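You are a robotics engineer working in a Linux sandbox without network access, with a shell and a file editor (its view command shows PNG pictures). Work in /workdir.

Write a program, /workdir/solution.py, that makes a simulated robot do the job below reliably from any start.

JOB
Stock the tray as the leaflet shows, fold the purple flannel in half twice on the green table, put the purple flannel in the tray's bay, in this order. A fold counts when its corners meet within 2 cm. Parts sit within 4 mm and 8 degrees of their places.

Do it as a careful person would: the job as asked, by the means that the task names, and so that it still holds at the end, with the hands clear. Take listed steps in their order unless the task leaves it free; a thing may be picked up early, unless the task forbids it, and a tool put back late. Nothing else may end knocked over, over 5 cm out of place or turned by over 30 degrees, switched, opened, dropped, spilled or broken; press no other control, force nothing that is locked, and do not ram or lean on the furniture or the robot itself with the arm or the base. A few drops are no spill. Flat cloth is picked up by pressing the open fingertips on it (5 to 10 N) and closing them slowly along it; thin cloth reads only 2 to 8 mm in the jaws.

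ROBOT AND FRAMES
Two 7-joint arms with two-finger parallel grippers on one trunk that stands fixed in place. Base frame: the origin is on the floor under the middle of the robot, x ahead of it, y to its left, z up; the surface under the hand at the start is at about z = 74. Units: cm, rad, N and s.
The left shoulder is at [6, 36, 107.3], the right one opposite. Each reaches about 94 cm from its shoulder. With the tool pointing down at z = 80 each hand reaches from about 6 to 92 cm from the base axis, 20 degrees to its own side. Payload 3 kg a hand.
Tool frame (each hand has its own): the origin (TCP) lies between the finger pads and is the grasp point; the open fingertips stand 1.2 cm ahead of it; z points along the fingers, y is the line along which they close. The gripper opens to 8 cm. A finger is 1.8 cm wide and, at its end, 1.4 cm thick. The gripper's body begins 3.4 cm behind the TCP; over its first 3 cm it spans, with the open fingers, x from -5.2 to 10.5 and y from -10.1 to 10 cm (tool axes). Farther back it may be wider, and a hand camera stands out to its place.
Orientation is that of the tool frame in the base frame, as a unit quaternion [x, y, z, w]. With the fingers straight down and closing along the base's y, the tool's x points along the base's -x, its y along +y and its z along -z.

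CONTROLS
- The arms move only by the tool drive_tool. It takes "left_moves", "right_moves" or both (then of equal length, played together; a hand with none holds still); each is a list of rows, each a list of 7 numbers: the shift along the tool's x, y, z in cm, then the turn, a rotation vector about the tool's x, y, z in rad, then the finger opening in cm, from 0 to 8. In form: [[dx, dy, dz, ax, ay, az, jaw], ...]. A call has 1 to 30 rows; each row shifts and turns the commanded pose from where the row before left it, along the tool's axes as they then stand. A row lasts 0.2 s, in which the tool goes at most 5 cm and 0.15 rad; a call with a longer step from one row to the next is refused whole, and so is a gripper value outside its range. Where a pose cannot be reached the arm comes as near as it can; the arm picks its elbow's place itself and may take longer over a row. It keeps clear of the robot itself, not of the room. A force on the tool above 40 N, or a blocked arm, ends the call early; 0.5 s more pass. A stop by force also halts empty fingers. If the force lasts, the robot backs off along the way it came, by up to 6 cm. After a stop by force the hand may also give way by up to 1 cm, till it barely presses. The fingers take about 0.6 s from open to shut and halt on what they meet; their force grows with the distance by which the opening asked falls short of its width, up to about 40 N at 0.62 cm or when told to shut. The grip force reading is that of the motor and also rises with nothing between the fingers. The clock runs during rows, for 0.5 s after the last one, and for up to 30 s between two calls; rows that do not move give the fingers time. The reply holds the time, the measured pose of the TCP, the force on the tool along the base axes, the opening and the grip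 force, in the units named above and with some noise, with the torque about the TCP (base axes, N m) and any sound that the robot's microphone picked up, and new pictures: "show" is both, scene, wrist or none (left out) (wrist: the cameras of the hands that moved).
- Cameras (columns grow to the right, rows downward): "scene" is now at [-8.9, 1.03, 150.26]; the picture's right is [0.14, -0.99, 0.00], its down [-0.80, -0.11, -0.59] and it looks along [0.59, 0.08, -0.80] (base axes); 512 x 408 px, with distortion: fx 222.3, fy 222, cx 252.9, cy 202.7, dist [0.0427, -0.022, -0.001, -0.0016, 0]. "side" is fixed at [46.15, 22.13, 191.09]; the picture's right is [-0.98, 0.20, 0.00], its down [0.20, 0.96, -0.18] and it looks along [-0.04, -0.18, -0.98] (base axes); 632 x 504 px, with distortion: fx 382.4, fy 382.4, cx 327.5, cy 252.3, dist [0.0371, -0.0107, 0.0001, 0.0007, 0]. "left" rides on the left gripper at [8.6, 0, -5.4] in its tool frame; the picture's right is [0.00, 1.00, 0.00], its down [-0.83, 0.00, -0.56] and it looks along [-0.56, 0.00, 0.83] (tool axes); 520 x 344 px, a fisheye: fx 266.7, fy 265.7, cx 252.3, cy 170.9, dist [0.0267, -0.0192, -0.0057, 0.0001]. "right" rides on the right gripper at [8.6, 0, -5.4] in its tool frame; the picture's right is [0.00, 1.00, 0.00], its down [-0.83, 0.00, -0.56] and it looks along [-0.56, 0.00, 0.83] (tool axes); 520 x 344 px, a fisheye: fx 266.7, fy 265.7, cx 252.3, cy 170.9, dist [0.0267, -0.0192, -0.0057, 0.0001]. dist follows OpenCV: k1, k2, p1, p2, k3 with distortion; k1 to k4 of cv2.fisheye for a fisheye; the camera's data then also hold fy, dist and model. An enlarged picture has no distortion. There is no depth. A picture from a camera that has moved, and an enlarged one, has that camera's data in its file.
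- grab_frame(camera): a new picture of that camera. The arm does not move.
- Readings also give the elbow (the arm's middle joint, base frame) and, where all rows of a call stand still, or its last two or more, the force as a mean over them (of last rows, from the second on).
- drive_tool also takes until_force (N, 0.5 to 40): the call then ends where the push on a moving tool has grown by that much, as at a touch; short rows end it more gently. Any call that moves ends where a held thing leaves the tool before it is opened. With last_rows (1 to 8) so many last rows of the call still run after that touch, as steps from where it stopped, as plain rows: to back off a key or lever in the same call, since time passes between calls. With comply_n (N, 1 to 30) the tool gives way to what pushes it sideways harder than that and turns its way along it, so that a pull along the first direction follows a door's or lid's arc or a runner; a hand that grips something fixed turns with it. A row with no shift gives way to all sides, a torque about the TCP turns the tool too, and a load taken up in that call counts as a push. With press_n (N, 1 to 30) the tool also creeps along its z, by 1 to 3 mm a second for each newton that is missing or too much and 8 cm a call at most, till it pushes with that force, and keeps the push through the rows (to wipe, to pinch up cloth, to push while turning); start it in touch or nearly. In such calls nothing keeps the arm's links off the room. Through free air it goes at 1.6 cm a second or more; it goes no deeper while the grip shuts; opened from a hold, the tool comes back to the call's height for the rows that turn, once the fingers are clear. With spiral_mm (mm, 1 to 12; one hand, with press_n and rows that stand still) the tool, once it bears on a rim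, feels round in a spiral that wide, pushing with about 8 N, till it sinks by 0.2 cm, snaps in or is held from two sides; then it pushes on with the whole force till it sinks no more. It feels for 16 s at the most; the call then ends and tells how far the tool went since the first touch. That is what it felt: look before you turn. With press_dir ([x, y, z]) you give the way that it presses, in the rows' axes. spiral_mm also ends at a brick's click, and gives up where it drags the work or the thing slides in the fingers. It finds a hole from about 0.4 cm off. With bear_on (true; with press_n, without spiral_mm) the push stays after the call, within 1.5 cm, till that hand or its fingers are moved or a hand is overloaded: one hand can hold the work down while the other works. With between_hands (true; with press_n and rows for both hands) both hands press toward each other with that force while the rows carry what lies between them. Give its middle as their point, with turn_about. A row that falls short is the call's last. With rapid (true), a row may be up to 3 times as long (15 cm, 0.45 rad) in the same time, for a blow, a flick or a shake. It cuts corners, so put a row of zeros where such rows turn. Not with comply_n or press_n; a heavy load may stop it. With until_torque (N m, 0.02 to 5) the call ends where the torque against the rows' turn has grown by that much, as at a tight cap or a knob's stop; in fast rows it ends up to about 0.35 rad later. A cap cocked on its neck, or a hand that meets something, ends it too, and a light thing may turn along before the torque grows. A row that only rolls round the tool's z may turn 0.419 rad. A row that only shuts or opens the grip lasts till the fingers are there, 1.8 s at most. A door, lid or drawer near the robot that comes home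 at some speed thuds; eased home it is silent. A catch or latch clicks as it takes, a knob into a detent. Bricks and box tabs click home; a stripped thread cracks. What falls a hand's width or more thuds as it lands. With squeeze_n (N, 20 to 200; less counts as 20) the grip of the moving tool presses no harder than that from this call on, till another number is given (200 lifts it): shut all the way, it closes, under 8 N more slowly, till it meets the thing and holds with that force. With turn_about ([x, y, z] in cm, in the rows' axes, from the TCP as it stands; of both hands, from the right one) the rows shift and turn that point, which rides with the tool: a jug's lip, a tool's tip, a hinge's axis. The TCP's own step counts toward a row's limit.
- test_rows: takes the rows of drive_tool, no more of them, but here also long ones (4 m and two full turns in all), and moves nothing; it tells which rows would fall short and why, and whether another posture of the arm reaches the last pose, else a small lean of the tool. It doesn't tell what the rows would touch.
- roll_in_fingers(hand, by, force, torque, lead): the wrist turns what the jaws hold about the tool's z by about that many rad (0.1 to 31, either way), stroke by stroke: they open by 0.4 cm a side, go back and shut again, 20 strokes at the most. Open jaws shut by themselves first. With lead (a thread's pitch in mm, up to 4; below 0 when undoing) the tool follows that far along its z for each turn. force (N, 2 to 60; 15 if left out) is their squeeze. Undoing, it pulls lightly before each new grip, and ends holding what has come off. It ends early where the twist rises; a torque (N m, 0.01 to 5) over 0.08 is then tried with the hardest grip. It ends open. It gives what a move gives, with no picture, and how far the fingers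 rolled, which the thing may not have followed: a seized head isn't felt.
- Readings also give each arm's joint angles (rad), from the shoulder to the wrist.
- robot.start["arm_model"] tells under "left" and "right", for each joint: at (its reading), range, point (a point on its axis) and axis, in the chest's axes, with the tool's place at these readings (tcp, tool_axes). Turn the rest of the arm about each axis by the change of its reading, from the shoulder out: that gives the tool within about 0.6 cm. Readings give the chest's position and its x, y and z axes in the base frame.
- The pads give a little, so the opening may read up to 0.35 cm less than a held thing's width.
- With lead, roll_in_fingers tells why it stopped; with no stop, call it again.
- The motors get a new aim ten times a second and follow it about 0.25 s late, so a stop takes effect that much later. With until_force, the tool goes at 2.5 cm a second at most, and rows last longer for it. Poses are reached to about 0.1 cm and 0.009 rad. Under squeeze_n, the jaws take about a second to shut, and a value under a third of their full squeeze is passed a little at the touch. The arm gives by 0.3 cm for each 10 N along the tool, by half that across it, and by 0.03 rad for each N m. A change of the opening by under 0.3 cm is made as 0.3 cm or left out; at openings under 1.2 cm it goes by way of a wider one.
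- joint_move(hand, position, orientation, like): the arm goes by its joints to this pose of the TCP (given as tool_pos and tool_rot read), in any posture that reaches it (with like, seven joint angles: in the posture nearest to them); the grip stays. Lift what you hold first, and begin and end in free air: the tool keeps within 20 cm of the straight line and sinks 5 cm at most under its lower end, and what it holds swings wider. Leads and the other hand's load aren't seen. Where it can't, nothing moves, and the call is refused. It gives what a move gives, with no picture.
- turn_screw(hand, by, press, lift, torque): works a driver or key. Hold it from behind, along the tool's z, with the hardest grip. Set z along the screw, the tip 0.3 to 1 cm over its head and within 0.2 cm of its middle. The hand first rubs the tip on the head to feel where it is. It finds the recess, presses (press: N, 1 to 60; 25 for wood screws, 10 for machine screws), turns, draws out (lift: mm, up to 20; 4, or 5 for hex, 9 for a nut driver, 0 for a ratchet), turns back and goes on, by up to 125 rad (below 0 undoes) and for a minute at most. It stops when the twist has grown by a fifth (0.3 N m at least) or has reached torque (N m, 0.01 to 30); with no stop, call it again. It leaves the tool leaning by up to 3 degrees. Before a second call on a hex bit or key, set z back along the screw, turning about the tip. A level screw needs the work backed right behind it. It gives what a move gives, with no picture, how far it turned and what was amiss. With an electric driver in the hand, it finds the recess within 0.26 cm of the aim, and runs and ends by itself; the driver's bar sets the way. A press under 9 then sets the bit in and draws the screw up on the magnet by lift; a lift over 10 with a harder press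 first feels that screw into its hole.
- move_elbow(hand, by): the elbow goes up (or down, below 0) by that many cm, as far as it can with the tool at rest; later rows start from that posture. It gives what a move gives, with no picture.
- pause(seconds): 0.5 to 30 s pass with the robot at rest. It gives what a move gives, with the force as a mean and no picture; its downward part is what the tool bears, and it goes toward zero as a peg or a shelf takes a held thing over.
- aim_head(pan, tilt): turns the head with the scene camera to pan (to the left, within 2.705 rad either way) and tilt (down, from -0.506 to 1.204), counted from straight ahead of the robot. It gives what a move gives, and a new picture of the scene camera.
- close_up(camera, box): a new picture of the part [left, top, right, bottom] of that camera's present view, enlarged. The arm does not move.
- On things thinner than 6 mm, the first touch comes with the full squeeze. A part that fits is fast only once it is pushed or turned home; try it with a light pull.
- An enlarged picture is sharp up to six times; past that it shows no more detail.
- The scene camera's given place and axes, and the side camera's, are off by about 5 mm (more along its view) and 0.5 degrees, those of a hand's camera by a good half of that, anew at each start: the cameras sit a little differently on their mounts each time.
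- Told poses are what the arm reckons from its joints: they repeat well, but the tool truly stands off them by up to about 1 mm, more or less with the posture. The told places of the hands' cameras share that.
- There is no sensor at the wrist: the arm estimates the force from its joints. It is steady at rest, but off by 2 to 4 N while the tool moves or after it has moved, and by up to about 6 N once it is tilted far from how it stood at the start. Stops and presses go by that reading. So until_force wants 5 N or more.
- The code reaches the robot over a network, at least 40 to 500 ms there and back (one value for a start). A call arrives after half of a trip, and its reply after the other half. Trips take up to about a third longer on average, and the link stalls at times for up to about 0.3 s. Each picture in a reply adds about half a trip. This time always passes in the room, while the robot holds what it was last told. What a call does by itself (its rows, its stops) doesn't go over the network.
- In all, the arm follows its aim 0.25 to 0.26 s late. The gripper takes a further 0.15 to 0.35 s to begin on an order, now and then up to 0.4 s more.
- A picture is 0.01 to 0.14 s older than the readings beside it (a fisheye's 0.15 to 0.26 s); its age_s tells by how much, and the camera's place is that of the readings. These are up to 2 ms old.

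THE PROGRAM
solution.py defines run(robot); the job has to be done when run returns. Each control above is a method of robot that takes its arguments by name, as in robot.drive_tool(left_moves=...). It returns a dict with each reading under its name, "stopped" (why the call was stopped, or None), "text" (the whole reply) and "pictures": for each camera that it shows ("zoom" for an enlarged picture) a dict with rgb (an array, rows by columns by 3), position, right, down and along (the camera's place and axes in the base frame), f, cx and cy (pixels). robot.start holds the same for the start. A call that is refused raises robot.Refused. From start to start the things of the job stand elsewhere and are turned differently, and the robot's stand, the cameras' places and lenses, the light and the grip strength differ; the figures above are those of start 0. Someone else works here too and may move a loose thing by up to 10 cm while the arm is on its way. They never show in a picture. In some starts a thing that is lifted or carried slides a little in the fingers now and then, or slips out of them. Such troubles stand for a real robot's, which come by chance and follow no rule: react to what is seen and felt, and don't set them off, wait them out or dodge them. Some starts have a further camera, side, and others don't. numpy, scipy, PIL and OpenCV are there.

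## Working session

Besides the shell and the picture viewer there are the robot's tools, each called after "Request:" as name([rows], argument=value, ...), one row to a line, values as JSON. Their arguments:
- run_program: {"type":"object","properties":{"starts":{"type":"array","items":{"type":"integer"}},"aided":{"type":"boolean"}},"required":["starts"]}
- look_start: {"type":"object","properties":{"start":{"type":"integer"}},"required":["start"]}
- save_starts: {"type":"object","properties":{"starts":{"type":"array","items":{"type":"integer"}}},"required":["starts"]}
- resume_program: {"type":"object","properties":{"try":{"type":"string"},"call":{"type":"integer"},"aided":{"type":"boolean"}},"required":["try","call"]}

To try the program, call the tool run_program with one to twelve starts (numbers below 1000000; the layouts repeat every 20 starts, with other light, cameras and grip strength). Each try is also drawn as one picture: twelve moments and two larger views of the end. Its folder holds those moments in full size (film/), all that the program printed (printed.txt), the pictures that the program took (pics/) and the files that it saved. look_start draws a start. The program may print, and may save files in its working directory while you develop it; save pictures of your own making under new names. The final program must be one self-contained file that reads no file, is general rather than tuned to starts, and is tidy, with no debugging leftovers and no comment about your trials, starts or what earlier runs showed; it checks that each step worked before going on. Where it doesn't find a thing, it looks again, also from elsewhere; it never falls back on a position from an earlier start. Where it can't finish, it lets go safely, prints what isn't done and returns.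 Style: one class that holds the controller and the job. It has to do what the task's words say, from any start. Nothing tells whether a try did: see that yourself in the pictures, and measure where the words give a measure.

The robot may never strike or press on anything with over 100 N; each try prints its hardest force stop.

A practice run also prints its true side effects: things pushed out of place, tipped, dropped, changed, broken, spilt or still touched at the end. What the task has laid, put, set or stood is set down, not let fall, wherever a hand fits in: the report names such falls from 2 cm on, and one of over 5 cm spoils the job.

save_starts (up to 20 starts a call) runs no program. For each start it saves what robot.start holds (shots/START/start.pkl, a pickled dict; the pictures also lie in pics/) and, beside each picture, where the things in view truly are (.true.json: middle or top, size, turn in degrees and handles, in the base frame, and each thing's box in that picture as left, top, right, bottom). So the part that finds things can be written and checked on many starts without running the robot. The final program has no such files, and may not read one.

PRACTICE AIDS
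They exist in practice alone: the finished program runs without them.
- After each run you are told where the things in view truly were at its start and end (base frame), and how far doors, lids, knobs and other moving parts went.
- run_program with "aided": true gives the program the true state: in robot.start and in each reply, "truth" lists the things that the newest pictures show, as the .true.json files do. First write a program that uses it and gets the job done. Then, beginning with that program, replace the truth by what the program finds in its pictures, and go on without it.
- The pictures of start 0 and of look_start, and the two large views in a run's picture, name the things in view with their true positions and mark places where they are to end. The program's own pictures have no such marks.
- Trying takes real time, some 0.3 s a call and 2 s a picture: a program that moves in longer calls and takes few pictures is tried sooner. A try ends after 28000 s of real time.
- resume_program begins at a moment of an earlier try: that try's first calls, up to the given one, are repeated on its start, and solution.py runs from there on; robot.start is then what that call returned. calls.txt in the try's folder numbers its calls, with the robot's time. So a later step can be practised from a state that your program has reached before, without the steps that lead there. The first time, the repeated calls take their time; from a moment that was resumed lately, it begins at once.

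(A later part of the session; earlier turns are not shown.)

```bash
cd /workdir; cat src/a2_cloth.py src/b_plan.py src/e_main.py src/z_debug.py
```

```text
def find_table(view):
    """The x of the table's front edge and the y of its right edge."""
    points = at(grid(np.arange(10, 90, 0.5), np.arange(-120, 0, 0.5)), TABLE)
    top = np.uint8(share(view, 'table', points) + share(view, 'flannel', points) > 0.08)
    top = cv2.morphologyEx(top, cv2.MORPH_OPEN, np.ones((7, 7), np.uint8))
    front = int(np.percentile(top[:, 140:].argmax(0), 30))
    right = int(np.median(top[front + 8:front + 34].argmax(1)))
    return points[front, right, :2]


def flannel_outline(view, z=TABLE + 0.3):
    """The flannel's silhouette on the level z, as points OUTLINE_STEP apart and whether each is a true edge."""
    def largest_patch(xs, ys):
        points = at(grid(xs, ys), z)
        pixels = project(view, points)
        purple = np.uint8(sample(view.colours['flannel'], pixels) * in_picture(view, pixels) > 0.5)
        purple = cv2.morphologyEx(purple, cv2.MORPH_CLOSE, np.ones((3, 3), np.uint8))
        contours = cv2.findContours(purple, cv2.RETR_EXTERNAL, cv2.CHAIN_APPROX_NONE)[0]
        contour = max(contours, key=cv2.contourArea, default=np.zeros((0, 1, 2), int))[:, 0]
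        return points[contour[:, 1], contour[:, 0], :2]

    rough = largest_patch(np.arange(10, 110, 0.5), np.arange(-110, 70, 0.5))
    if len(rough) < 30:
        return None
    edge = largest_patch(*[np.arange(low - 1.5, high + 1.5, 0.08) for low, high in zip(rough.min(0), rough.max(0))])
    edge = gaussian_filter1d(edge, 2, axis=0, mode='wrap')
    area = cv2.contourArea(np.float32(edge), oriented=True)
    edge = edge[::1 if area > 0 else -1]
    points, tangents = trace(edge, int(cv2.arcLength(np.float32(edge), True) / OUTLINE_STEP))
    beside = at(points + 0.4 * tangents[:, ::-1] * (1, -1), z)
    return SimpleNamespace(points=points, tangents=tangents, seen=in_sight(view, beside), area=abs(area),
                           middle=(points.min(0) + points.max(0)) / 2)


def line_through(points):
    """A point of the line that fits the points, its direction along them, and their largest distance from it."""
    middle = points.mean(0)
    way, across = np.linalg.svd(points - middle, full_matrices=False)[2]
    return middle, way * np.sign(way @ (points[-1] - points[0])), abs((points - middle) @ across).max()


def outline_corners(outline):
    """The outline's corners in its order. A corner of flat, single cloth has a flaw of about 1 or less."""
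    points, count = outline.points, len(outline.points)
    before, after = (unit(np.roll(points, way * round(2 / OUTLINE_STEP), axis=0) - points) for way in (1, -1))
    bend = ((before * after).sum(1) + 1) * (after[:, 0] * before[:, 1] > after[:, 1] * before[:, 0])
    corners = []
    for i in np.flatnonzero((bend > 0.35) & (bend == maximum_filter1d(bend, round(4 / OUTLINE_STEP), mode='wrap'))):
        sides = [(i + way * np.arange(round(0.7 / OUTLINE_STEP), round(5 / OUTLINE_STEP))) % count for way in (-1, 1)]
        sides = [side[np.logical_and.accumulate(outline.seen[side])] for side in sides]
        if min(map(len, sides)) * OUTLINE_STEP < 1.2:
            continue
        (a, u, wave_a), (b, v, wave_b) = (line_through(points[side]) for side in sides)
        angle = np.degrees(np.arccos(np.clip(u @ v, -1, 1)))
        if 35 < angle < 140:
            tip = a + u * np.linalg.solve(np.stack([u, -v], 1), b - a)[0]
            blunt = norm(points - tip, axis=1).min()
            corners.append(SimpleNamespace(
                index=i, tip=tip if blunt < 0.8 else points[i], inward=unit(u + v),
                flaw=abs(angle - 90) / 15 + blunt / 0.5 + (wave_a + wave_b) / 0.5))
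    return corners


def flannel_edges(outline, corners):
    """Pairs of corners, best first, that a whole and fairly straight edge of the flannel joins."""
    pairs = []
    for a, b in itertools.permutations(corners, 2):
        length, chord = (b.index - a.index) % len(outline.points) * OUTLINE_STEP, norm(a.tip - b.tip)
        if abs(length - SIDE) < 2.5 and chord > 0.85 * SIDE and max(a.flaw, b.flaw) < 3.5:
            pairs.append((a.flaw + b.flaw + abs(length - SIDE) + (length - chord) / 2, a, b))
    return [pair[1:] for pair in sorted(pairs, key=lambda pair: pair[0])]


def fit_corner(outline, tip, sides, lengths=(9, 9)):
    """Fits a square corner that is expected at tip, its sides along the given directions; None if they don't show."""
    for reach in (2.2, 0.9):
        shift = np.zeros(2)
        for along, across, length in zip(sides, sides[::-1], lengths):
            far, off = (outline.points - tip) @ along, (outline.points - tip) @ across
            side = outline.seen & (far > 0.6) & (far < length) & (abs(off) < reach)
            side &= (outline.tangents[:, ::-1] * (-1, 1)) @ across > 0.9
            if side.sum() * OUTLINE_STEP < 1.2:
                return None
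            shift += np.median(off[side]) * across
        tip = tip + shift
    return tip


def flannel_box(outline, yaw):
    """The rectangle round the outline whose depth runs nearest to yaw, and how well the outline fills it."""
    along = bearing(wrap(cv2.minAreaRect(np.float32(outline.points))[2], yaw, 90))
    axes = np.array([along, along[::-1] * (-1, 1)])
    low, high = np.percentile(outline.points @ axes.T, (3, 97), axis=0)
    return SimpleNamespace(middle=(low + high) / 2 @ axes, axes=axes, size=high - low,
                           fill=outline.area / np.prod(high - low))


def flannel_moved(before, after, near):
    """Whether two views disagree on where the flannel lies about that place."""
    points = at(grid(span(8, 0.4), span(8, 0.4)) + near, TABLE + 0.4)
    seen = in_sight(before, points) & in_sight(after, points)
    changed = (share(before, 'flannel', points) > 0.5) != (share(after, 'flannel', points) > 0.5)
    log('    changed %.2f' % ((changed & seen).sum() / seen.sum()))  #DBG
    return (changed & seen).sum() > 0.13 * seen.sum()


# ---------------------------------------------------------------- the robot's reach and grasps

SHOULDERS = {'left': np.array([6, 36, 107.3]), 'right': np.array([6, -36, 107.3])}
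MID_ROLL = {'left': -45, 'right': 45}
PARKED = {'left': hand_pose((35, 65, 112), 0), 'right': hand_pose((35, -65, 112), 0)}
OVER_PARTS = TABLE + 10
HOVER = pose((0, 0, -7.5))
NUDGES = ((0, 0), (-0.13, 0), (0.13, 0), (0, 0), (0, 0.13), (0, -0.13), (-0.26, 0), (0.26, 0), (0, 0),
          (-0.15, 0.2), (-0.15, -0.2), (0.15, 0.2), (0.15, -0.2))


def wrist_roll(hand, X):
    """The hand's yaw, counted from the direction of the arm, within the last joint's range."""
    return wrap(yaw_and_lean(X)[0] - heading(X[:3, 3] - SHOULDERS[hand]), MID_ROLL[hand])


def reach_margin(hand, X):
    """How far the pose, and the way up from it, lie within the arm's reach; below zero if they don't."""
    arm = X[:3, 3] - 20.7 * X[:3, 2] - SHOULDERS[hand]
    wrist = arm - 8.8 * unit(np.cross(X[:3, 2], np.cross(UP, arm)))
    return min(norm((*wrist[:2], max(wrist[2], 0))) - 22, 70.3 - norm(wrist),
               (150 - abs(wrist_roll(hand, X) - MID_ROLL[hand])) / 5)


def corners_of(boxes):
    return np.vstack([apply(X, list(itertools.product(*zip(low, high)))) for X, low, high in boxes])


def route(hand, start, end, height):
    """Poses from start to end: up to the height, round the shoulder with the wrist in its range, and down."""
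    shoulder = SHOULDERS[hand][:2]
    ends = [np.array([norm(X[:2, 3] - shoulder), heading(X[:2, 3] - shoulder), max(X[2, 3], height),
                      wrist_roll(hand, X), *yaw_and_lean(X)[1]]) for X in (start, end)]
    count = int(max(apart(start, end)[0] / 4.2, abs(ends[1][1] + ends[1][3] - ends[0][1] - ends[0][3]) / 8)) + 2
    return [hand_pose(at(shoulder + radius * bearing(azimuth), z), azimuth + roll, lean)
            for radius, azimuth, z, roll, *lean in np.linspace(*ends, count)] + [end]


def grasp_family(point, yaws, width, opening, pitches, final=False):
    """Grasps as poses of the tool in the part's frame. Only final ones may take the part to its place."""
    return [SimpleNamespace(width=width, opening=opening, pitch=pitch, final=final and pitch == 0,
                            pose=hand_pose(point, yaw, pitch * bearing(yaw)) @ pose((0, 0, -0.4 * (pitch > 60))))
            for yaw in yaws for pitch in pitches]


PITCHES = (0, -22, 22, 35, 75)
GRASPS = {
    **dict.fromkeys(BOTTLES, grasp_family((0, 0, 5.3), range(0, 360, 10), 2.62, 4.2, PITCHES, True)),
    'tumbler': grasp_family((0, 0, 6.5), range(0, 360, 15), 5.2, 7.0, PITCHES, True),
    'dish': (grasp_family((-3.57, 0, 2.15), (90, -90), 0.25, 2.2, (0,), True)
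             + grasp_family((3.57, 0, 2.15), (90, -90), 0.25, 2.2, (0,), True)
             + grasp_family((-3.57, 0, 2.3), (90, -90), 0.25, 2.2, (-22, 22))
             + grasp_family((3.57, 0, 2.3), (90, -90), 0.25, 2.2, (-22, 22))
             + grasp_family((0, 0, 1.8), (0, 180), 4.95, 6.6, PITCHES[:4])),
    'soap': (grasp_family((0, 0, 2.2), (0, 180), 3.52, 5.2, (0,), True)
             + grasp_family((0, 0, 1.8), (0, 180), 3.52, 5.2, PITCHES[:4])
             + grasp_family((0, 0, 1.8), (90, -90), 5.52, 7.2, PITCHES)),
}

# By the number of layers: how far in from the rim the inner finger lands, the opening, the roll and the TCP's height.
PINCHES = {1: (4.0, 4.5, 0, TABLE + 1.35), 2: (4.0, 4.7, 7, TABLE + 1.55), 4: (5.5, 6.3, 12, TABLE + 2.02)}
SPAN = 25.0


def pinch_pose(tip, inward, yaw, layers):
    """The pose in which the open fingers straddle the flannel's rim; they close along inward, looking about yaw."""
    bite, opening, roll, z = PINCHES[layers]
    return hand_pose(at(tip + (bite - opening / 2) * inward, z), wrap(heading(inward) + 90, yaw, 180), roll * inward)


def within_reach(hand, place, yaw, lean=(0, 0)):
    """The hand's pose there, leaning from or toward the shoulder as far as its reach needs."""
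    outward = unit(np.array(place[:2]) - SHOULDERS[hand][:2])
    poses = [hand_pose(place, yaw, lean + extra * outward) for extra in sorted(range(-24, 29, 4), key=abs)]
    return max(poses, key=lambda X: min(reach_margin(hand, X), 1.5))

    def do(self):
        self.stock_tray()
        self.park()
        self.look('scene'); final(self)  #DBG


def run(robot):
    WelcomeTrayJob(robot).do()


import pickle, os
np.set_printoptions(precision=2, suppress=True, linewidth=200)
LOG = open('log.txt', 'w'); TRUTH = {}; COUNT = [0]
NM = {'yellow': 'little yellow bottle', 'black': 'little black bottle', 'pink': 'little pink bottle', 'green': 'little green bottle', 'tumbler': 'blue tumbler', 'dish': 'soap dish', 'soap': 'guest soap', 'tray': 'welcome tray', 'cloth': 'purple flannel'}
def log(*a): print(*a, file=LOG, flush=True)
def note(job, reply):
    for t in reply.get('truth', []): TRUTH[t['name']] = t
def err(name, X):
    t = TRUTH.get(NM[name])
    if t is None or X is None: return '' if X is None else 'at %s' % X[:3, 3]
    m = apply(X, (0, 0, 1.4) if name == 'tray' else SHAPES[name].middle)
    a = heading(X[:, 0]) - t['yaw'] + (90 if name in BOTTLES else -90)
    return 'E%s y%.0f t%.0f/%d' % (m - t['centre'], 0 if name == 'tumbler' else wrap(a, 0, 360 if name in BOTTLES else 180), tilt_of(X), t['tilt'])
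def dev(A, B):
    D = A @ inv(B); return '%s%s' % (D[:3, 3], np.degrees(Rotation.from_matrix(D[:3, :3]).as_rotvec()).round(0))
def dump(job, view, name, X, **more):
    COUNT[0] += 1; pic = dict(view.picture); pic['rgb'] = cv2.imencode('.png', view.rgb)[1]
    log('      #%d' % COUNT[0]) if False else None
    pickle.dump(dict(picture=pic, mount=view.mount.copy(), boxes=view.boxes, name=name, X=X, parts=dict(job.parts), tray=job.tray, tool={h: job.tool(h) for h in SHOULDERS}, truth=dict(TRUTH), line=LOG.tell(), **more), open('d%03d.pkl' % COUNT[0], 'wb'))
def final(job):
    tr = TRUTH.get('welcome tray')
    if tr is None: return
    X = standing(tr['centre'], tr['yaw'] + 90)
    for n in SHAPES:
        t = TRUTH[NM[n]]; g = X @ inv(job.tray) @ job.goal(n)
        log('FINAL', n, apply(inv(g), t['centre']) - SHAPES[n].middle, 'yaw', t['yaw'] - tr['yaw'], 'tilt', t['tilt'])
_run = run
def run(robot):
    import traceback
    try: _run(robot)
    except Exception:
        log(traceback.format_exc()[-900:]); print('EXC')
LIMIT = 9
def cloth(job, view, tag, **more):
    t = TRUTH.get('purple flannel'); s = ''
    if t:
        C = np.array(t['own_corners']); s = 'open %s own %s' % (t.get('lies_open'), C.tolist())
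        if tag == 'see' and job.folds:
            D = norm(C[:, None, :2] - C[None, :, :2], axis=-1)
            s += ' GAP %.2f' % (D.max() if job.folds == 2 else np.sort(D, axis=1)[:, 1].max())
    log('  ' + tag, s); dump(job, view, 'cloth', None, **more)
```

Request:
run_program(starts=[34,35,36,37], aided=true)

```text
start 34: the program ran to its end; ended at 413 s after 190 calls; force stops 0; side effects: none; picture: runs/023_start34/film.png
truly, at the start (base frame, cm): little green bottle middle [43.3, 39.1, 78.0], turned -157.0 degrees; little pink bottle middle [56.3, -18.3, 78.0], turned 91.0 degrees; little black bottle middle [44.4, 33.2, 78.0], turned -180.0 degrees; little yellow bottle middle [38.3, 26.5, 78.0], turned -133.0 degrees; blue tumbler middle [41.5, 18.6, 78.0], turned -94.0 degrees; soap dish middle [42.3, 6.9, 75.0], turned -64.0 degrees; guest soap middle [47.2, -19.7, 75.2], turned -180.0 degrees; purple flannel middle [57.8, -38.4, 75.7], its own corners [[55.1, -33.5, 74.3], [47.2, -46.8, 74.4], [53.1, -46.6, 76.2], [71.3, -35.2, 74.3]], 37% lying open; green table top [73.4, -10.0, 74.0], turned -90.0 degrees; tray's bay top [60.4, 9.8, 74.6], turned -90.0 degrees; welcome tray middle [60.4, 17.0, 75.4], turned -90.0 degrees
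truly, at the end (base frame, cm): little green bottle middle [43.3, 39.1, 78.0], turned -157.0 degrees; little pink bottle middle [63.2, 32.4, 78.6], turned -91.0 degrees; little black bottle middle [44.4, 33.2, 78.0], turned -180.0 degrees; little yellow bottle middle [38.3, 26.5, 78.0], turned -133.0 degrees; blue tumbler middle [41.5, 18.6, 78.0], turned -94.0 degrees; soap dish middle [55.4, 25.6, 75.6], turned -91.0 degrees; guest soap middle [55.4, 25.7, 76.3], turned 83.0 degrees; purple flannel middle [48.2, -18.1, 74.7], its own corners [[42.3, -3.4, 74.6], [43.2, -2.6, 75.8], [40.2, -31.7, 74.7], [41.5, -32.5, 75.2]], 51% lying open; green table top [73.4, -10.0, 74.0], turned -90.0 degrees; tray's bay top [60.2, 10.1, 74.6], turned -91.0 degrees

start 35: the program ran to its end; ended at 523 s after 228 calls; force stops 0; side effects: none; picture: runs/023_start35/film.png
truly, at the start (base frame, cm): little green bottle middle [43.4, 38.5, 78.0], turned -68.0 degrees; little pink bottle middle [36.0, 20.3, 78.0], turned 125.0 degrees; little black bottle middle [35.2, -7.0, 78.0], turned 99.0 degrees; little yellow bottle middle [36.7, 42.7, 78.0], turned -166.0 degrees; blue tumbler middle [38.0, 7.5, 78.0], turned -135.0 degrees; soap dish middle [37.8, -34.0, 75.0], turned -170.0 degrees; guest soap middle [54.3, -12.7, 75.2], turned -31.0 degrees; purple flannel middle [50.9, -41.7, 75.7], its own corners [[48.4, -35.9, 74.3], [38.5, -48.8, 74.4], [45.2, -49.9, 74.9], [63.7, -41.3, 74.3]], 37% lying open; green table top [68.4, -15.0, 74.0], turned -90.0 degrees; tray's bay top [55.4, 4.9, 74.6], turned -90.0 degrees; welcome tray middle [55.4, 12.0, 75.4], turned -90.0 degrees; leaflet middle [86.4, 11.1, 87.3], turned -103.0 degrees
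truly, at the end (base frame, cm): little green bottle middle [43.4, 38.5, 78.0], turned -68.0 degrees; little pink bottle middle [36.0, 20.3, 78.0], turned 125.0 degrees; little black bottle middle [52.8, 27.5, 78.6], turned -91.0 degrees; little yellow bottle middle [36.7, 42.7, 78.0], turned -166.0 degrees; blue tumbler middle [38.0, 7.5, 78.0], turned -135.0 degrees; soap dish middle [55.1, 5.1, 75.6], turned -24.0 degrees; guest soap middle [50.6, 21.0, 76.2], turned 98.0 degrees; purple flannel middle [56.9, 5.2, 77.1], its own corners [[51.8, 12.1, 77.1], [49.5, 12.3, 75.5], [50.4, 11.2, 74.9], [53.4, 10.7, 75.8]], 25% lying open; green table top [68.4, -15.0, 74.0], turned -90.0 degrees; tray's bay top [55.3, 5.1, 74.6], turned -90.0 degrees; welcome tray middle [55.4, 12.3, 75.4], turned -90.0 degrees; leaflet middle [86.4, 11.1, 87.3], turned -103.0 degrees

start 36: the program ran to its end; ended at 396 s after 181 calls; force stops 0; side effects: none; picture: runs/023_start36/film.png
truly, at the start (base frame, cm): little green bottle middle [30.0, 39.3, 78.0], turned -135.0 degrees; little pink bottle middle [31.2, -9.8, 78.0], turned 179.0 degrees; little black bottle middle [41.2, 50.3, 78.0], turned -158.0 degrees; little yellow bottle middle [35.3, 28.2, 78.0], turned 110.0 degrees; blue tumbler middle [27.1, 27.5, 78.0], turned -51.0 degrees; soap dish middle [41.8, 2.5, 75.0], turned 158.0 degrees; guest soap middle [31.5, 1.5, 75.2], turned 69.0 degrees; purple flannel middle [49.6, -22.9, 75.6], its own corners [[47.2, -18.3, 74.3], [39.2, -31.8, 74.4], [44.4, -29.8, 75.4], [62.2, -19.4, 74.3]], 36% lying open; green table top [63.4, 0.0, 74.0], turned -90.0 degrees; tray's bay top [50.4, 19.9, 74.6], turned -90.0 degrees; leaflet middle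 [79.8, 37.5, 87.3], turned -104.0 degrees; welcome tray middle [50.4, 27.0, 75.4], turned -90.0 degrees
truly, at the end (base frame, cm): little green bottle middle [30.0, 39.3, 78.0], turned -135.0 degrees; little pink bottle middle [53.1, 43.1, 78.6], turned -90.0 degrees; little black bottle middle [41.2, 50.3, 78.0], turned -158.0 degrees; little yellow bottle middle [35.3, 28.2, 78.0], turned 110.0 degrees; blue tumbler middle [27.1, 27.5, 78.0], turned -51.0 degrees; soap dish middle [45.3, 36.3, 75.6], turned 90.0 degrees; guest soap middle [45.4, 36.1, 76.3], turned -89.0 degrees; purple flannel middle [50.9, -13.4, 74.9], its own corners [[61.7, -12.6, 74.3], [48.7, -34.0, 75.1], [65.3, -10.9, 74.7], [41.8, 5.2, 74.7]], 56% lying open; green table top [63.4, 0.0, 74.0], turned -90.0 degrees; tray's bay top [50.1, 20.8, 74.6], turned -90.0 degrees; welcome tray middle [50.2, 27.9, 75.4], turned -90.0 degrees

start 37: the program ran to its end; ended at 486 s after 209 calls; force stops 0; side effects: none; picture: runs/023_start37/film.png
truly, at the start (base frame, cm): little green bottle middle [51.0, 51.1, 78.0], turned 87.0 degrees; little pink bottle middle [61.5, -8.4, 78.0], turned -116.0 degrees; little black bottle middle [44.9, 22.3, 78.0], turned 69.0 degrees; little yellow bottle middle [42.5, 50.9, 78.0], turned 15.0 degrees; blue tumbler middle [48.6, -20.7, 78.0], turned 77.0 degrees; soap dish middle [42.4, 10.2, 75.0], turned -164.0 degrees; guest soap middle [38.8, 0.3, 75.2], turned 16.0 degrees; purple flannel middle [52.8, -32.1, 75.7], its own corners [[47.9, -29.3, 74.3], [48.2, -45.4, 74.4], [54.5, -42.1, 74.8], [62.6, -22.4, 74.3]], 38% lying open; green table top [73.4, -5.0, 74.0], turned -90.0 degrees; tray's bay top [60.4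, 14.9, 74.6], turned -90.0 degrees; welcome tray middle [60.4, 22.0, 75.4], turned -90.0 degrees
truly, at the end (base frame, cm): little green bottle middle [51.0, 51.1, 78.0], turned 87.0 degrees; little pink bottle middle [63.4, 38.0, 78.6], turned -92.0 degrees; little black bottle middle [44.9, 22.3, 78.0], turned 69.0 degrees; little yellow bottle middle [42.5, 50.9, 78.0], turned 15.0 degrees; blue tumbler middle [65.7, 31.0, 78.6], turned 106.0 degrees; soap dish middle [55.6, 31.2, 75.6], turned 89.0 degrees; guest soap middle [52.2, 17.3, 77.1], turned -110.0 degrees; purple flannel middle [48.0, -13.1, 74.7], its own corners [[40.2, -26.6, 74.3], [41.5, -27.6, 74.3], [41.9, 1.4, 74.3], [41.2, 2.1, 74.3]], 51% lying open; green table top [73.4, -5.0, 74.0], turned -90.0 degrees; tray's bay top [60.3, 15.8, 74.6], turned -91.0 degrees
```

```bash
cd /workdir; for s in 34 35; do echo == $s; sed -n '/calibrate right/,$p' runs/023_start$s/log.txt | cut -c1-190; done
```

```text
== 34
calibrate right [-0.29 -0.09 -0.48  0.09 -0.16  0.26] 0.79 E[0.15 0.16 0.  ] y0 t0/0
  see open 0.37 own [[55.1, -33.5, 74.3], [47.2, -46.8, 74.4], [53.1, -46.6, 76.2], [71.3, -35.2, 74.3]]
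state 0 t 168.4 area 321 [23.48 18.08] fill 0.76
  hover open 0.37 own [[55.1, -33.5, 74.3], [47.2, -46.8, 74.4], [53.1, -46.6, 76.2], [71.3, -35.2, 74.3]]
    changed 0.01
    press [-1.5, 1.2, 6.9]
    pinch 1 0.53
  drag [ 46.75 -47.22] flaw 1.0 to [ 53.5 -76.5] turn 73
  see open 0.59 own [[41.4, -52.9, 74.3], [53.6, -77.7, 75.5], [55.8, -72.5, 74.9], [61.5, -44.3, 74.3]]
state 0 t 191.4 area 523 [25.04 29.01] fill 0.72
  hover open 0.59 own [[41.4, -52.9, 74.3], [53.6, -77.7, 75.5], [55.8, -72.5, 74.9], [61.5, -44.3, 74.3]]
    changed 0.01
    press [-0.8, 0.7, 7.2]
    pinch 1 0.42
  drag [ 61.06 -43.96] flaw 0.9 to [53.5 -6.5] turn 62
  see open 0.97 own [[37.8, -28.3, 74.3], [60.9, -44.8, 75.3], [76.9, -21.1, 74.3], [53.4, -4.1, 74.3]]
state 0 t 214.2 area 854 [29.91 30.6 ] fill 0.93
  hover open 0.97 own [[37.8, -28.3, 74.3], [60.9, -44.8, 75.3], [76.9, -21.1, 74.3], [53.4, -4.1, 74.3]]
    changed 0.02
    press [-2.2, 1.0, 6.9]
    pinch 1 0.42
  drag [ 61.14 -45.77] flaw 1.0 to [ 53.5 -76.5] turn -36
  see open 0.98 own [[38.4, -53.7, 74.3], [52.7, -78.6, 75.3], [77.3, -62.5, 74.3], [61.9, -38.1, 74.3]]
state 0 t 236.8 area 857 [29.82 30.64] fill 0.94
  hover open 0.98 own [[38.4, -53.7, 74.3], [52.7, -78.6, 75.3], [77.3, -62.5, 74.3], [61.9, -38.1, 74.3]]
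    changed 0.01
    press [-0.5, -0.4, 5.8]
    pinch 1 0.52
  drag [ 61.49 -37.56] flaw 1.4 to [53.5 -6.5] turn 37
  see open 0.98 own [[37.4, -27.5, 74.3], [60.7, -43.7, 75.3], [76.8, -19.8, 74.3], [52.9, -3.1, 74.3]]
state 0 t 259.4 area 863 [30.44 30.1 ] fill 0.94
  hover open 0.98 own [[37.4, -27.5, 74.3], [60.7, -43.7, 75.3], [76.8, -19.8, 74.3], [52.9, -3.1, 74.3]]
    changed 0.02
    press [-0.5, -0.1, 6.6]
    pinch 1 0.44
  drag [ 61.  -44.7] flaw 0.9 to [ 53.5 -76.5] turn -31
  see open 0.98 own [[37.4, -54.2, 74.3], [52.5, -78.7, 75.3], [76.8, -62.0, 74.3], [60.7, -37.9, 74.3]]
state 0 t 282.2 area 865 [30.15 30.43] fill 0.94
  hover open 0.98 own [[37.4, -54.2, 74.3], [52.5, -78.7, 75.3], [76.8, -62.0, 74.3], [60.7, -37.9, 74.3]]
    changed 0.01
    press [0.3, 0.2, 6.3]
    pinch 1 0.55
  drag [ 60.11 -37.46] flaw 1.5 to [53.5 -6.5] turn 32
  see open 0.98 own [[38.2, -28.3, 74.3], [62.3, -43.5, 75.2], [77.3, -18.7, 74.3], [52.7, -3.1, 74.3]]
state 0 t 304.9 area 869 [30.29 30.44] fill 0.94
  hover open 0.98 own [[38.2, -28.3, 74.3], [62.3, -43.5, 75.2], [77.3, -18.7, 74.3], [52.7, -3.1, 74.3]]
    changed 0.01
    press [0.9, 1.3, 4.9]
    pinch 1 0.55
  drag [ 62.51 -44.49] flaw 1.1 to [ 53.5 -76.5] turn -39
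  see open 0.98 own [[38.0, -53.2, 74.3], [52.7, -78.1, 75.2], [77.3, -62.0, 74.3], [61.9, -37.6, 74.3]]
  see open 0.98 own [[38.0, -53.2, 74.3], [52.7, -78.1, 75.2], [77.3, -62.0, 74.3], [61.9, -37.6, 74.3]]
state 0 t 329.7 area 866 [29.68 30.9 ] fill 0.94
  hover open 0.98 own [[38.0, -53.2, 74.3], [52.7, -78.1, 75.2], [77.3, -62.0, 74.3], [61.9, -37.6, 74.3]]
    changed 0.01
    press [0.3, 0.6, 5.4]
    pinch 1 0.49
  drag [ 37.4  -53.36] flaw 0.6 to [53.5 -6.5] turn -39
  see open 1.0 own [[53.1, -3.2, 74.3], [34.1, -23.8, 75.2], [55.0, -44.7, 74.3], [74.5, -22.7, 74.3]]
  see open 1.0 own [[53.1, -3.2, 74.3], [34.1, -23.8, 75.2], [55.0, -44.7, 74.3], [74.5, -22.7, 74.3]]
state 0 t 355.8 area 888 [29.94 30.22] fill 0.98
  hover open 1.0 own [[53.1, -3.2, 74.3], [34.1, -23.8, 75.2], [55.0, -44.7, 74.3], [74.5, -22.7, 74.3]]
  hover open 1.0 own [[53.1, -3.2, 74.3], [34.1, -23.8, 75.2], [55.0, -44.7, 74.3], [74.5, -22.7, 74.3]]
    changed 0.01
    changed 0.01
    press [-0.7, 1.0, 7.5] [0.2, 0.5, 3.7]
    pinch 1 0.47 0.45
  lying open 0.49 own [[42.5, -3.3, 74.5], [49.0, -6.9, 86.1], [48.2, -32.2, 84.7], [41.2, -32.5, 75.4]]
  lying open 0.49 own [[42.5, -3.3, 74.5], [49.0, -6.9, 86.1], [48.2, -32.2, 84.7], [41.2, -32.5, 75.4]]
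    servo left [-0.12  0.04]
  servo open 0.5 own [[42.5, -3.3, 74.5], [47.7, -4.4, 79.0], [45.5, -30.1, 77.8], [41.2, -32.4, 75.4]]
    servo right [-0.33 -0.17]
  servo open 0.5 own [[42.5, -3.3, 74.5], [47.7, -4.4, 79.0], [45.5, -30.1, 77.8], [41.2, -32.4, 75.4]]
    end [ 44.28 -17.53  76.8 ] {'left': array([42.22, -3.3 ]), 'right': array([ 40.26, -32.55])}
CLOTH False
== 35
calibrate right [-0.28 -0.3  -0.3  -0.42 -0.19  0.17] 0.79 E[0.04 0.   0.  ] y-0 t0/0
  see open 0.37 own [[48.4, -35.9, 74.3], [38.5, -48.8, 74.4], [45.2, -49.9, 74.9], [63.7, -41.3, 74.3]]
state 0 t 198.3 area 335 [24.15 18.4 ] fill 0.75
  hover open 0.37 own [[48.4, -35.9, 74.3], [38.5, -48.8, 74.4], [45.2, -49.9, 74.9], [63.7, -41.3, 74.3]]
    changed 0.01
    press [-2.7, -0.4, 3.9]
    pinch 1 0.62
  drag [ 37.93 -49.19] flaw 0.9 to [ 48.5 -70.5] turn 83
  see open 0.58 own [[40.5, -46.2, 74.3], [48.4, -71.4, 75.5], [54.3, -65.7, 74.5], [61.1, -42.4, 74.3]]
state 0 t 221.6 area 516 [24.68 29.76] fill 0.70
  hover open 0.58 own [[40.5, -46.2, 74.3], [48.4, -71.4, 75.5], [54.3, -65.7, 74.5], [61.1, -42.4, 74.3]]
    changed 0.03
    press [-5.0, -0.3, 11.6]
    pinch 1 1.01
  drag [ 36.69 -45.54] flaw 2.4 to [ 48.5 -11.5] turn -53
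  see open 0.59 own [[51.5, -12.2, 74.3], [33.3, -30.8, 75.4], [40.5, -36.6, 74.3], [60.4, -30.7, 74.4]]
state 0 t 244.3 area 527 [26.09 25.34] fill 0.80
  hover open 0.59 own [[51.5, -12.2, 74.3], [33.3, -30.8, 75.4], [40.5, -36.6, 74.3], [60.4, -30.7, 74.4]]
    changed 0.03
    press [-2.9, -0.4, 10.6]
    pinch 1 0.73
  drag [ 63.18 -29.33] flaw 0.9 to [ 48.5 -70.5] turn -111
  see open 0.84 own [[67.0, -54.9, 74.9], [56.5, -36.1, 75.4], [33.5, -52.7, 74.3], [45.5, -69.9, 74.3]]
state 0 t 268.2 area 752 [30.26 26.21] fill 0.95
  hover open 0.84 own [[67.0, -54.9, 74.9], [56.5, -36.1, 75.4], [33.5, -52.7, 74.3], [45.5, -69.9, 74.3]]
    changed 0.02
    press [0.2, 1.8, 5.2]
    pinch 1 0.62
  drag [ 32.68 -52.77] flaw 0.6 to [ 48.5 -11.5] turn -38
  see open 0.87 own [[51.2, -49.8, 74.3], [69.5, -27.6, 75.4], [47.9, -8.7, 74.3], [35.0, -26.7, 74.3]]
  see open 0.87 own [[51.2, -49.8, 74.3], [69.5, -27.6, 75.4], [47.9, -8.7, 74.3], [35.0, -26.7, 74.3]]
state 0 t 294.8 area 771 [29.38 29.86] fill 0.88
  hover open 0.87 own [[51.2, -49.8, 74.3], [69.5, -27.6, 75.4], [47.9, -8.7, 74.3], [35.0, -26.7, 74.3]]
  hover open 0.87 own [[51.2, -49.8, 74.3], [69.5, -27.6, 75.4], [47.9, -8.7, 74.3], [35.0, -26.7, 74.3]]
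    changed 0.02
    changed 0.02
    press [-2.4, 2.0, 5.2] [-0.5, 0.8, 7.9]
    pinch 1 0.58 0.7
  lying open 0.45 own [[45.9, -37.5, 84.9], [38.8, -35.1, 74.3], [43.4, -6.2, 75.1], [47.2, -10.8, 83.4]]
  lying open 0.45 own [[46.0, -37.4, 84.8], [38.6, -34.9, 74.3], [43.2, -6.0, 75.0], [47.0, -10.7, 83.2]]
  lying open 0.45 own [[45.9, -37.4, 84.9], [38.7, -34.6, 74.3], [43.5, -5.9, 75.1], [47.2, -10.9, 83.3]]
  ABANDON [0.65, 0.52]
  see open 0.48 own [[53.5, -40.6, 76.4], [39.6, -35.1, 74.3], [42.2, -5.9, 75.0], [48.2, -12.6, 76.5]]
state 0 t 403.0 area 421 [16.28 35.49] fill 0.73
  hover open 0.48 own [[53.5, -40.6, 76.4], [39.6, -35.1, 74.3], [42.2, -5.9, 75.0], [48.2, -12.6, 76.5]]
  hover open 0.48 own [[53.5, -40.6, 76.4], [39.6, -35.1, 74.3], [42.2, -5.9, 75.0], [48.2, -12.6, 76.5]]
    changed 0.01
    changed 0.02
    press [-2.1, 1.9, 4.5] [-0.8, 0.4, 5.9]
    pinch 1 0.48 0.32
  lying open 0.47 own [[39.7, -40.6, 74.3], [46.1, -37.9, 84.5], [46.5, -12.1, 86.7], [39.2, -10.9, 74.3]]
  lying open 0.47 own [[39.7, -40.6, 74.3], [46.1, -37.9, 84.5], [46.5, -12.1, 86.7], [39.2, -10.9, 74.3]]
    servo left [-0.14 -0.08]
  servo open 0.47 own [[39.7, -40.6, 74.3], [44.8, -37.9, 77.7], [44.5, -11.8, 79.7], [39.2, -10.9, 74.3]]
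    servo right [-0.33  0.06]
  servo open 0.47 own [[39.7, -40.6, 74.3], [44.8, -37.9, 77.7], [44.5, -11.8, 79.7], [39.2, -10.9, 74.3]]
    end [ 42.21 -25.09  76.8 ] {'left': array([ 38.92, -11.06]), 'right': array([ 39.52, -40.44])}
  see open 0.52 own [[40.4, -41.1, 74.3], [38.7, -39.9, 74.3], [39.0, -11.1, 75.8], [39.8, -11.7, 74.3]] GAP 2.08
state 1 t 462.4 area 461 [15.22 30.97] fill 0.98
  hover open 0.52 own [[40.4, -41.1, 74.3], [38.7, -39.9, 74.3], [39.0, -11.1, 75.8], [39.8, -11.7, 74.3]]
    changed 0.01
    press [-1.0, -0.6, 1.7]
    pinch 2 0.84
    servo [ 0.45 -0.52]
  servo2 open 0.26 own [[41.3, -17.0, 79.0], [38.3, -13.4, 79.4], [38.9, -11.4, 75.8], [39.7, -12.1, 74.3]]
    end [ 46.06 -14.49  77.86] first [ 38.2  -41.42] last [ 38.58 -11.27]
  see open 0.27 own [[40.9, -11.6, 76.3], [38.8, -11.5, 76.7], [38.7, -11.3, 75.3], [39.7, -12.1, 74.3]] GAP 2.22
state 2 t 485.6 area 250 [16.21 16.26] fill 0.95
  hover open 0.27 own [[40.9, -11.6, 76.3], [38.8, -11.5, 76.7], [38.7, -11.3, 75.3], [39.7, -12.1, 74.3]]
    changed 0.01
    press [-0.3, 2.2, 5.2]
    pinch 4 1.18
  SHORT [[0.91 0.92]] [array([52.63,  4.86, 77.5 ])]
  SHORT [[0.88 0.73]] [array([51.57,  4.58, 87.25])]
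  see open 0.25 own [[51.8, 12.1, 77.1], [49.5, 12.3, 75.5], [50.4, 11.2, 74.9], [53.4, 10.7, 75.8]] GAP 4.22
state 2 t 522.2 area 248 [16.49 16.63] fill 0.91
CLOTH True
```

```bash
cd /workdir; for s in 34 35 36 37; do echo == $s; sed -n '1,/calibrate right/p' runs/023_start$s/log.txt | grep -v "^survey\|^calibrate" | cut -c1-130 | grep -v "plan cost\|grip " | tail -n 42; done
```

```text
== 34
pink t 30.6
  sight pink 0.81 E[ 0.08 -0.01  0.  ] y-9 t0/0
  sight pink 0.70 E[0.05 0.04 0.  ] y18 t0/0
  sight pink 0.68 E[ 0.08 -0.    0.  ] y1 t0/0
  sight pink 0.66 E[ 0.05 -0.01  0.  ] y2 t0/0
  held 0.71 0.83 0.83 dev [ 0.1   0.02 -0.18][ 0. -0.  1.] E[0.16 0.05 0.19] y1 t0/0
  held 0.64 0.84 0.55 dev [ 0.1  -0.03 -0.18][ 0. -0.  1.] E[0.   0.03 0.21] y0 t0/0
  tray 0.96 E[0.19 0.13 0.  ] y0 t0/0
  down (0, 0) above 0.24 [-0.9, -0.2, 1.4]
  tray 0.98 E[0.2  0.12 0.  ] y0 t0/0
  sight pink 0.78 E[0.07 0.08 0.  ] y2 t0/0
  check [-0.07 -0.05  0.  ] turn 2.0
dish t 80.6
  sight dish 0.95 E[0.05 0.08 0.  ] y1 t0/0
  held 0.49 0.66 0.58 dev [-0.11  0.09  0.09][-0. -0. -0.] E[ 0.14  0.04 -0.04] y1 t0/0
  held 0.79 0.74 0.74 dev [-0.07 -0.01  0.03][ 0. -0. -0.] E[ 0.08 -0.05  0.05] y0 t1/0
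  tray 0.92 E[0.08 0.16 0.  ] y0 t0/0
  down (0, 0) above 0.05 [0.8, -0.2, 0.7]
  tray 0.90 E[0.1  0.16 0.  ] y0 t0/0
  sight dish 0.90 E[0.05 0.06 0.  ] y1 t0/0
  check [0.   0.11 0.  ] turn 0.2
soap t 102.6
  sight soap 0.67 E[ 0.07 -0.05  0.  ] y1 t0/0
  held 0.75 0.73 0.75 dev [-0.25  0.02  0.07][-0.  2.  0.] E[ 0.08 -0.32 -0.09] y1 t2/0
  held 0.57 0.81 0.65 dev [-0.04  0.02  0.02][0. 1. 0.] E[-0.18  0.01 -0.03] y0 t9/9
  tray 0.93 E[0.09 0.17 0.  ] y0 t0/0
  down (0, 0) above -0.02 [0.1, -1.0, -0.5]
  tray 0.95 E[0.15 0.16 0.  ] y0 t0/0
  sight soap 0.90 E[ 0.39 -0.01  0.  ] y1 t0/0
  check [0.4  0.15 0.  ] turn -4.9
== 35
black t 31.9
  sight black 0.81 E[ 0.02 -0.07  0.  ] y-25 t0/0
  sight black 0.77 E[ 0.02 -0.14  0.  ] y14 t0/0
  sight black 0.82 E[ 0.03 -0.18  0.  ] y1 t0/0
  held 0.76 0.89 0.87 dev [ 0.08  0.05 -0.31][ 0.  0. -0.] E[ 0.08 -0.09  0.24] y1 t0/0
  held 0.63 0.80 0.57 dev [ 0.06  0.01 -0.26][-0.  1.  0.] E[-0.03 -0.02  0.21] y0 t1/0
  tray 1.00 E[0.01 0.03 0.  ] y-0 t0/0
  down (0, 0) above 0.22 [0.5, -0.6, 1.2]
  tray 1.00 E[0.01 0.03 0.  ] y-0 t0/0
  sight black 0.82 E[ 0.01 -0.02  0.  ] y3 t0/0
  check [-0.07 -0.04  0.  ] turn 1.7
dish t 76.8
  sight dish 0.90 E[-0.13 -0.1   0.  ] y-0 t0/0
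  sight dish 0.89 E[-0.13 -0.08  0.  ] y-0 t0/0
  held 0.65 0.67 0.56 dev [-0.14  0.06  0.02][ 0.  0. -0.] E[-0.3  -0.19 -0.12] y-0 t0/0
  held 0.78 0.80 0.80 dev [-0.03 -0.   -0.12][-0. -0. -0.] E[ 0.09 -0.15 -0.01] y0 t0/0
  down (0, 0) above 0.05 [-0.3, -1.4, 2.0]
  sight dish 0.94 E[ 0.03 -0.12  0.  ] y0 t0/0
  check [  4.94 -15.27   0.  ] turn 60.4
dish t 105.8
  sight dish 0.94 E[ 0.07 -0.09  0.  ] y-0 t0/0
  sight dish 0.94 E[ 0.08 -0.11  0.  ] y-0 t0/0
  held 0.76 0.78 0.76 dev [-0.07 -0.02 -0.05][ 0. -0.  0.] E[ 0.1  -0.12  0.  ] y-0 t0/0
  held 0.86 0.81 0.83 dev [-0.03  0.04 -0.11][-0. -1.  0.] E[ 0.05 -0.05  0.09] y0 t1/0
  down (0, 0) above 0.09 [0.3, -0.3, 1.0]
  sight dish 0.94 E[ 0.02 -0.13  0.  ] y-0 t0/0
  check [  4.92 -15.28   0.  ] turn 59.7
soap t 125.9
  sight soap 0.60 E[-0.08 -0.21  0.  ] y-0 t0/0
  held 0.21 0.24 0.32 dev [ 0.85  0.04 -0.52][ 0. 23.  0.] E[2.25 6.58 0.5 ] y0 t23/0
soap t 136.9
  sight soap 0.66 E[-0.12 -0.31  0.  ] y0 t0/0
  sight soap 0.58 E[-0.04 -0.25  0.  ] y0 t0/0
  held 0.66 0.74 0.84 dev [-0.32  0.02  0.04][ 0.  1. -0.] E[-0.16 -0.43 -0.12] y0 t1/0
  held 0.85 0.71 0.67 dev [-0.22  0.   -0.02][-0.  2. -0.] E[ 0.23 -0.07 -0.06] y0 t10/10
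  tray 0.94 E[0.06 0.02 0.  ] y-0 t0/0
  down (0, 0) above -0.02 [-0.5, 0.4, 0.1]
  tray 0.93 E[0.04 0.   0.  ] y-0 t0/0
  sight soap 0.82 E[ 0.14 -0.05 -0.4 ] y-2 t0/14
  check [ 0.2   0.52 -0.5 ] turn 7.1
== 36
pink t 28.7
  sight pink 0.75 E[ 0.07 -0.02  0.  ] y-2 t0/0
  sight pink 0.74 E[ 0.05 -0.03  0.  ] y2 t0/0
  held 0.66 0.75 0.80 dev [ 0.19  0.03 -0.19][0. 0. 2.] E[0.03 0.06 0.21] y1 t0/0
  held 0.69 0.86 0.58 dev [ 0.23  0.05 -0.28][ 0. -0.  2.] E[-0.07 -0.01  0.33] y1 t0/0
  tray 1.00 E[0.13 0.12 0.  ] y0 t0/0
  down (0, 0) above 0.30 [-0.8, 0.5, 0.1]
  tray 0.99 E[0.15 0.11 0.  ] y0 t0/0
  sight pink 0.75 E[0.08 0.07 0.  ] y3 t0/0
  check [-0.07 -0.05  0.  ] turn 2.8
dish t 65.5
  sight dish 0.91 E[ 0.   -0.03  0.  ] y0 t0/0
  held 0.69 0.80 0.72 dev [-0.14  0.01 -0.  ][ 0. -1. -0.] E[ 0.14  0.01 -0.06] y0 t1/0
  held 0.83 0.67 0.81 dev [-0.07  0.02  0.3 ][ 0. -1. -0.] E[ 0.05 -0.03  0.02] y1 t1/1
  tray 0.96 E[0.06 0.09 0.  ] y-0 t0/0
  down (0, 0) above -0.06 [-0.1, 0.7, 0.8]
  tray 0.95 E[0.13 0.15 0.  ] y0 t0/0
  sight dish 0.90 E[0.04 0.07 0.  ] y-0 t0/0
  check [0.06 0.13 0.  ] turn -0.4
soap t 86.5
  sight soap 0.77 E[0.2  0.01 0.  ] y1 t0/0
  held 0.68 0.82 0.86 dev [-0.13  0.02  0.09][-0.  0.  0.] E[ 0.35 -0.04 -0.1 ] y1 t0/0
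  held 0.63 0.91 0.83 dev [-0.04  0.01  0.07][ 0.  2. -0.] E[-0.15  0.01 -0.07] y-1 t10/10
  tray 0.94 E[0.13 0.16 0.  ] y0 t0/0
  down (0, 0) above 0.09 [0.4, 0.8, -0.9]
  tray 0.95 E[0.13 0.14 0.  ] y0 t0/0
  sight soap 0.85 E[ 0.04 -0.05  1.1 ] y0 t10/0
  check [0.05 0.12 1.12] turn 0.8
== 37
  down (0, 0) above 0.28 [-0.3, -0.1, 0.9]
  tray 0.94 E[0.09 0.12 0.  ] y0 t0/0
  sight pink 0.72 E[0.07 0.03 0.  ] y1 t0/0
  check [-0.14  0.1   0.  ] turn -0.4
tumbler t 71.5
  sight tumbler 0.85 E[ 0.01 -0.1   0.  ] y0 t0/0
  held 0.88 0.77 0.80 dev [-0.05 -0.01 -0.19][ 0. -0.  1.] E[ 0.02 -0.08  0.08] y0 t0/0
  held 0.74 0.85 0.42 dev [-0.07  0.05 -0.19][-0. -0. -0.] E[0.04 0.   0.02] y0 t1/0
  tray 0.94 E[0.04 0.12 0.  ] y0 t0/0
  down (0, 0) above 0.07 [-0.5, 0.0, 0.9]
  tray 0.93 E[0.04 0.12 0.  ] y0 t0/0
  sight tumbler 0.90 E[0.03 0.   0.  ] y0 t0/0
  check [ 0.01 -0.03  0.  ] turn 0.0
dish t 98.2
  sight dish 0.86 E[-0.02  0.03  0.  ] y-0 t0/0
  held 0.73 0.64 0.50 dev [-0.17 -0.05  0.14][ 0.  0. -0.] E[ 0.18  0.09 -0.14] y-0 t1/0
  held 0.79 0.81 0.81 dev [-0.01 -0.02  0.03][ 0. -1. -0.] E[ 0.04 -0.12 -0.01] y1 t0/0
  tray 0.97 E[0.09 0.11 0.  ] y0 t0/0
  down (0, 0) above 0.03 [0.1, -0.3, 1.3]
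  tray 0.90 E[0.04 0.1  0.  ] y0 t0/0
  sight dish 0.81 E[-0.05 -0.01  0.  ] y0 t0/0
  check [0.03 0.08 0.  ] turn 0.3
soap t 121.5
  sight soap 0.77 E[ 0.09 -0.13  0.  ] y0 t0/0
  held 0.76 0.91 0.91 dev [-0.18  0.06  0.14][-0.  1.  0.] E[ 0.18 -0.3  -0.1 ] y-0 t0/0
  STOP stopped in row 12 (left hand): the held thing left the tool; the commanded pose is now the measured one
  LOST 0.0
  sight soap 0.83 E[ 0.5  -0.51 -1.3 ] y2 t0/155
  check [ -2.76 -14.32  -0.5 ] turn -20.3
soap t 139.0
  sight soap 0.67 E[-0.78  0.58 -1.3 ] y-6 t0/155
  no plan
  sight soap 0.75 E[ 0.24 -0.01 -1.3 ] y-3 t0/155
  sight soap 0.70 E[-0.72  0.57 -1.3 ] y-5 t0/155
  no plan
  sight soap 0.73 E[ 0.19 -0.07 -1.3 ] y-5 t0/155
  sight soap 0.71 E[-0.71  0.58 -1.3 ] y-4 t0/155
  no plan
  sight soap 0.74 E[ 0.2  -0.07 -1.3 ] y-4 t0/155
  sight soap 0.69 E[-0.87  0.76 -1.9 ] y-8 t0/155
  no plan
  sight soap 0.74 E[ 0.22 -0.01 -1.3 ] y-1 t0/155
```

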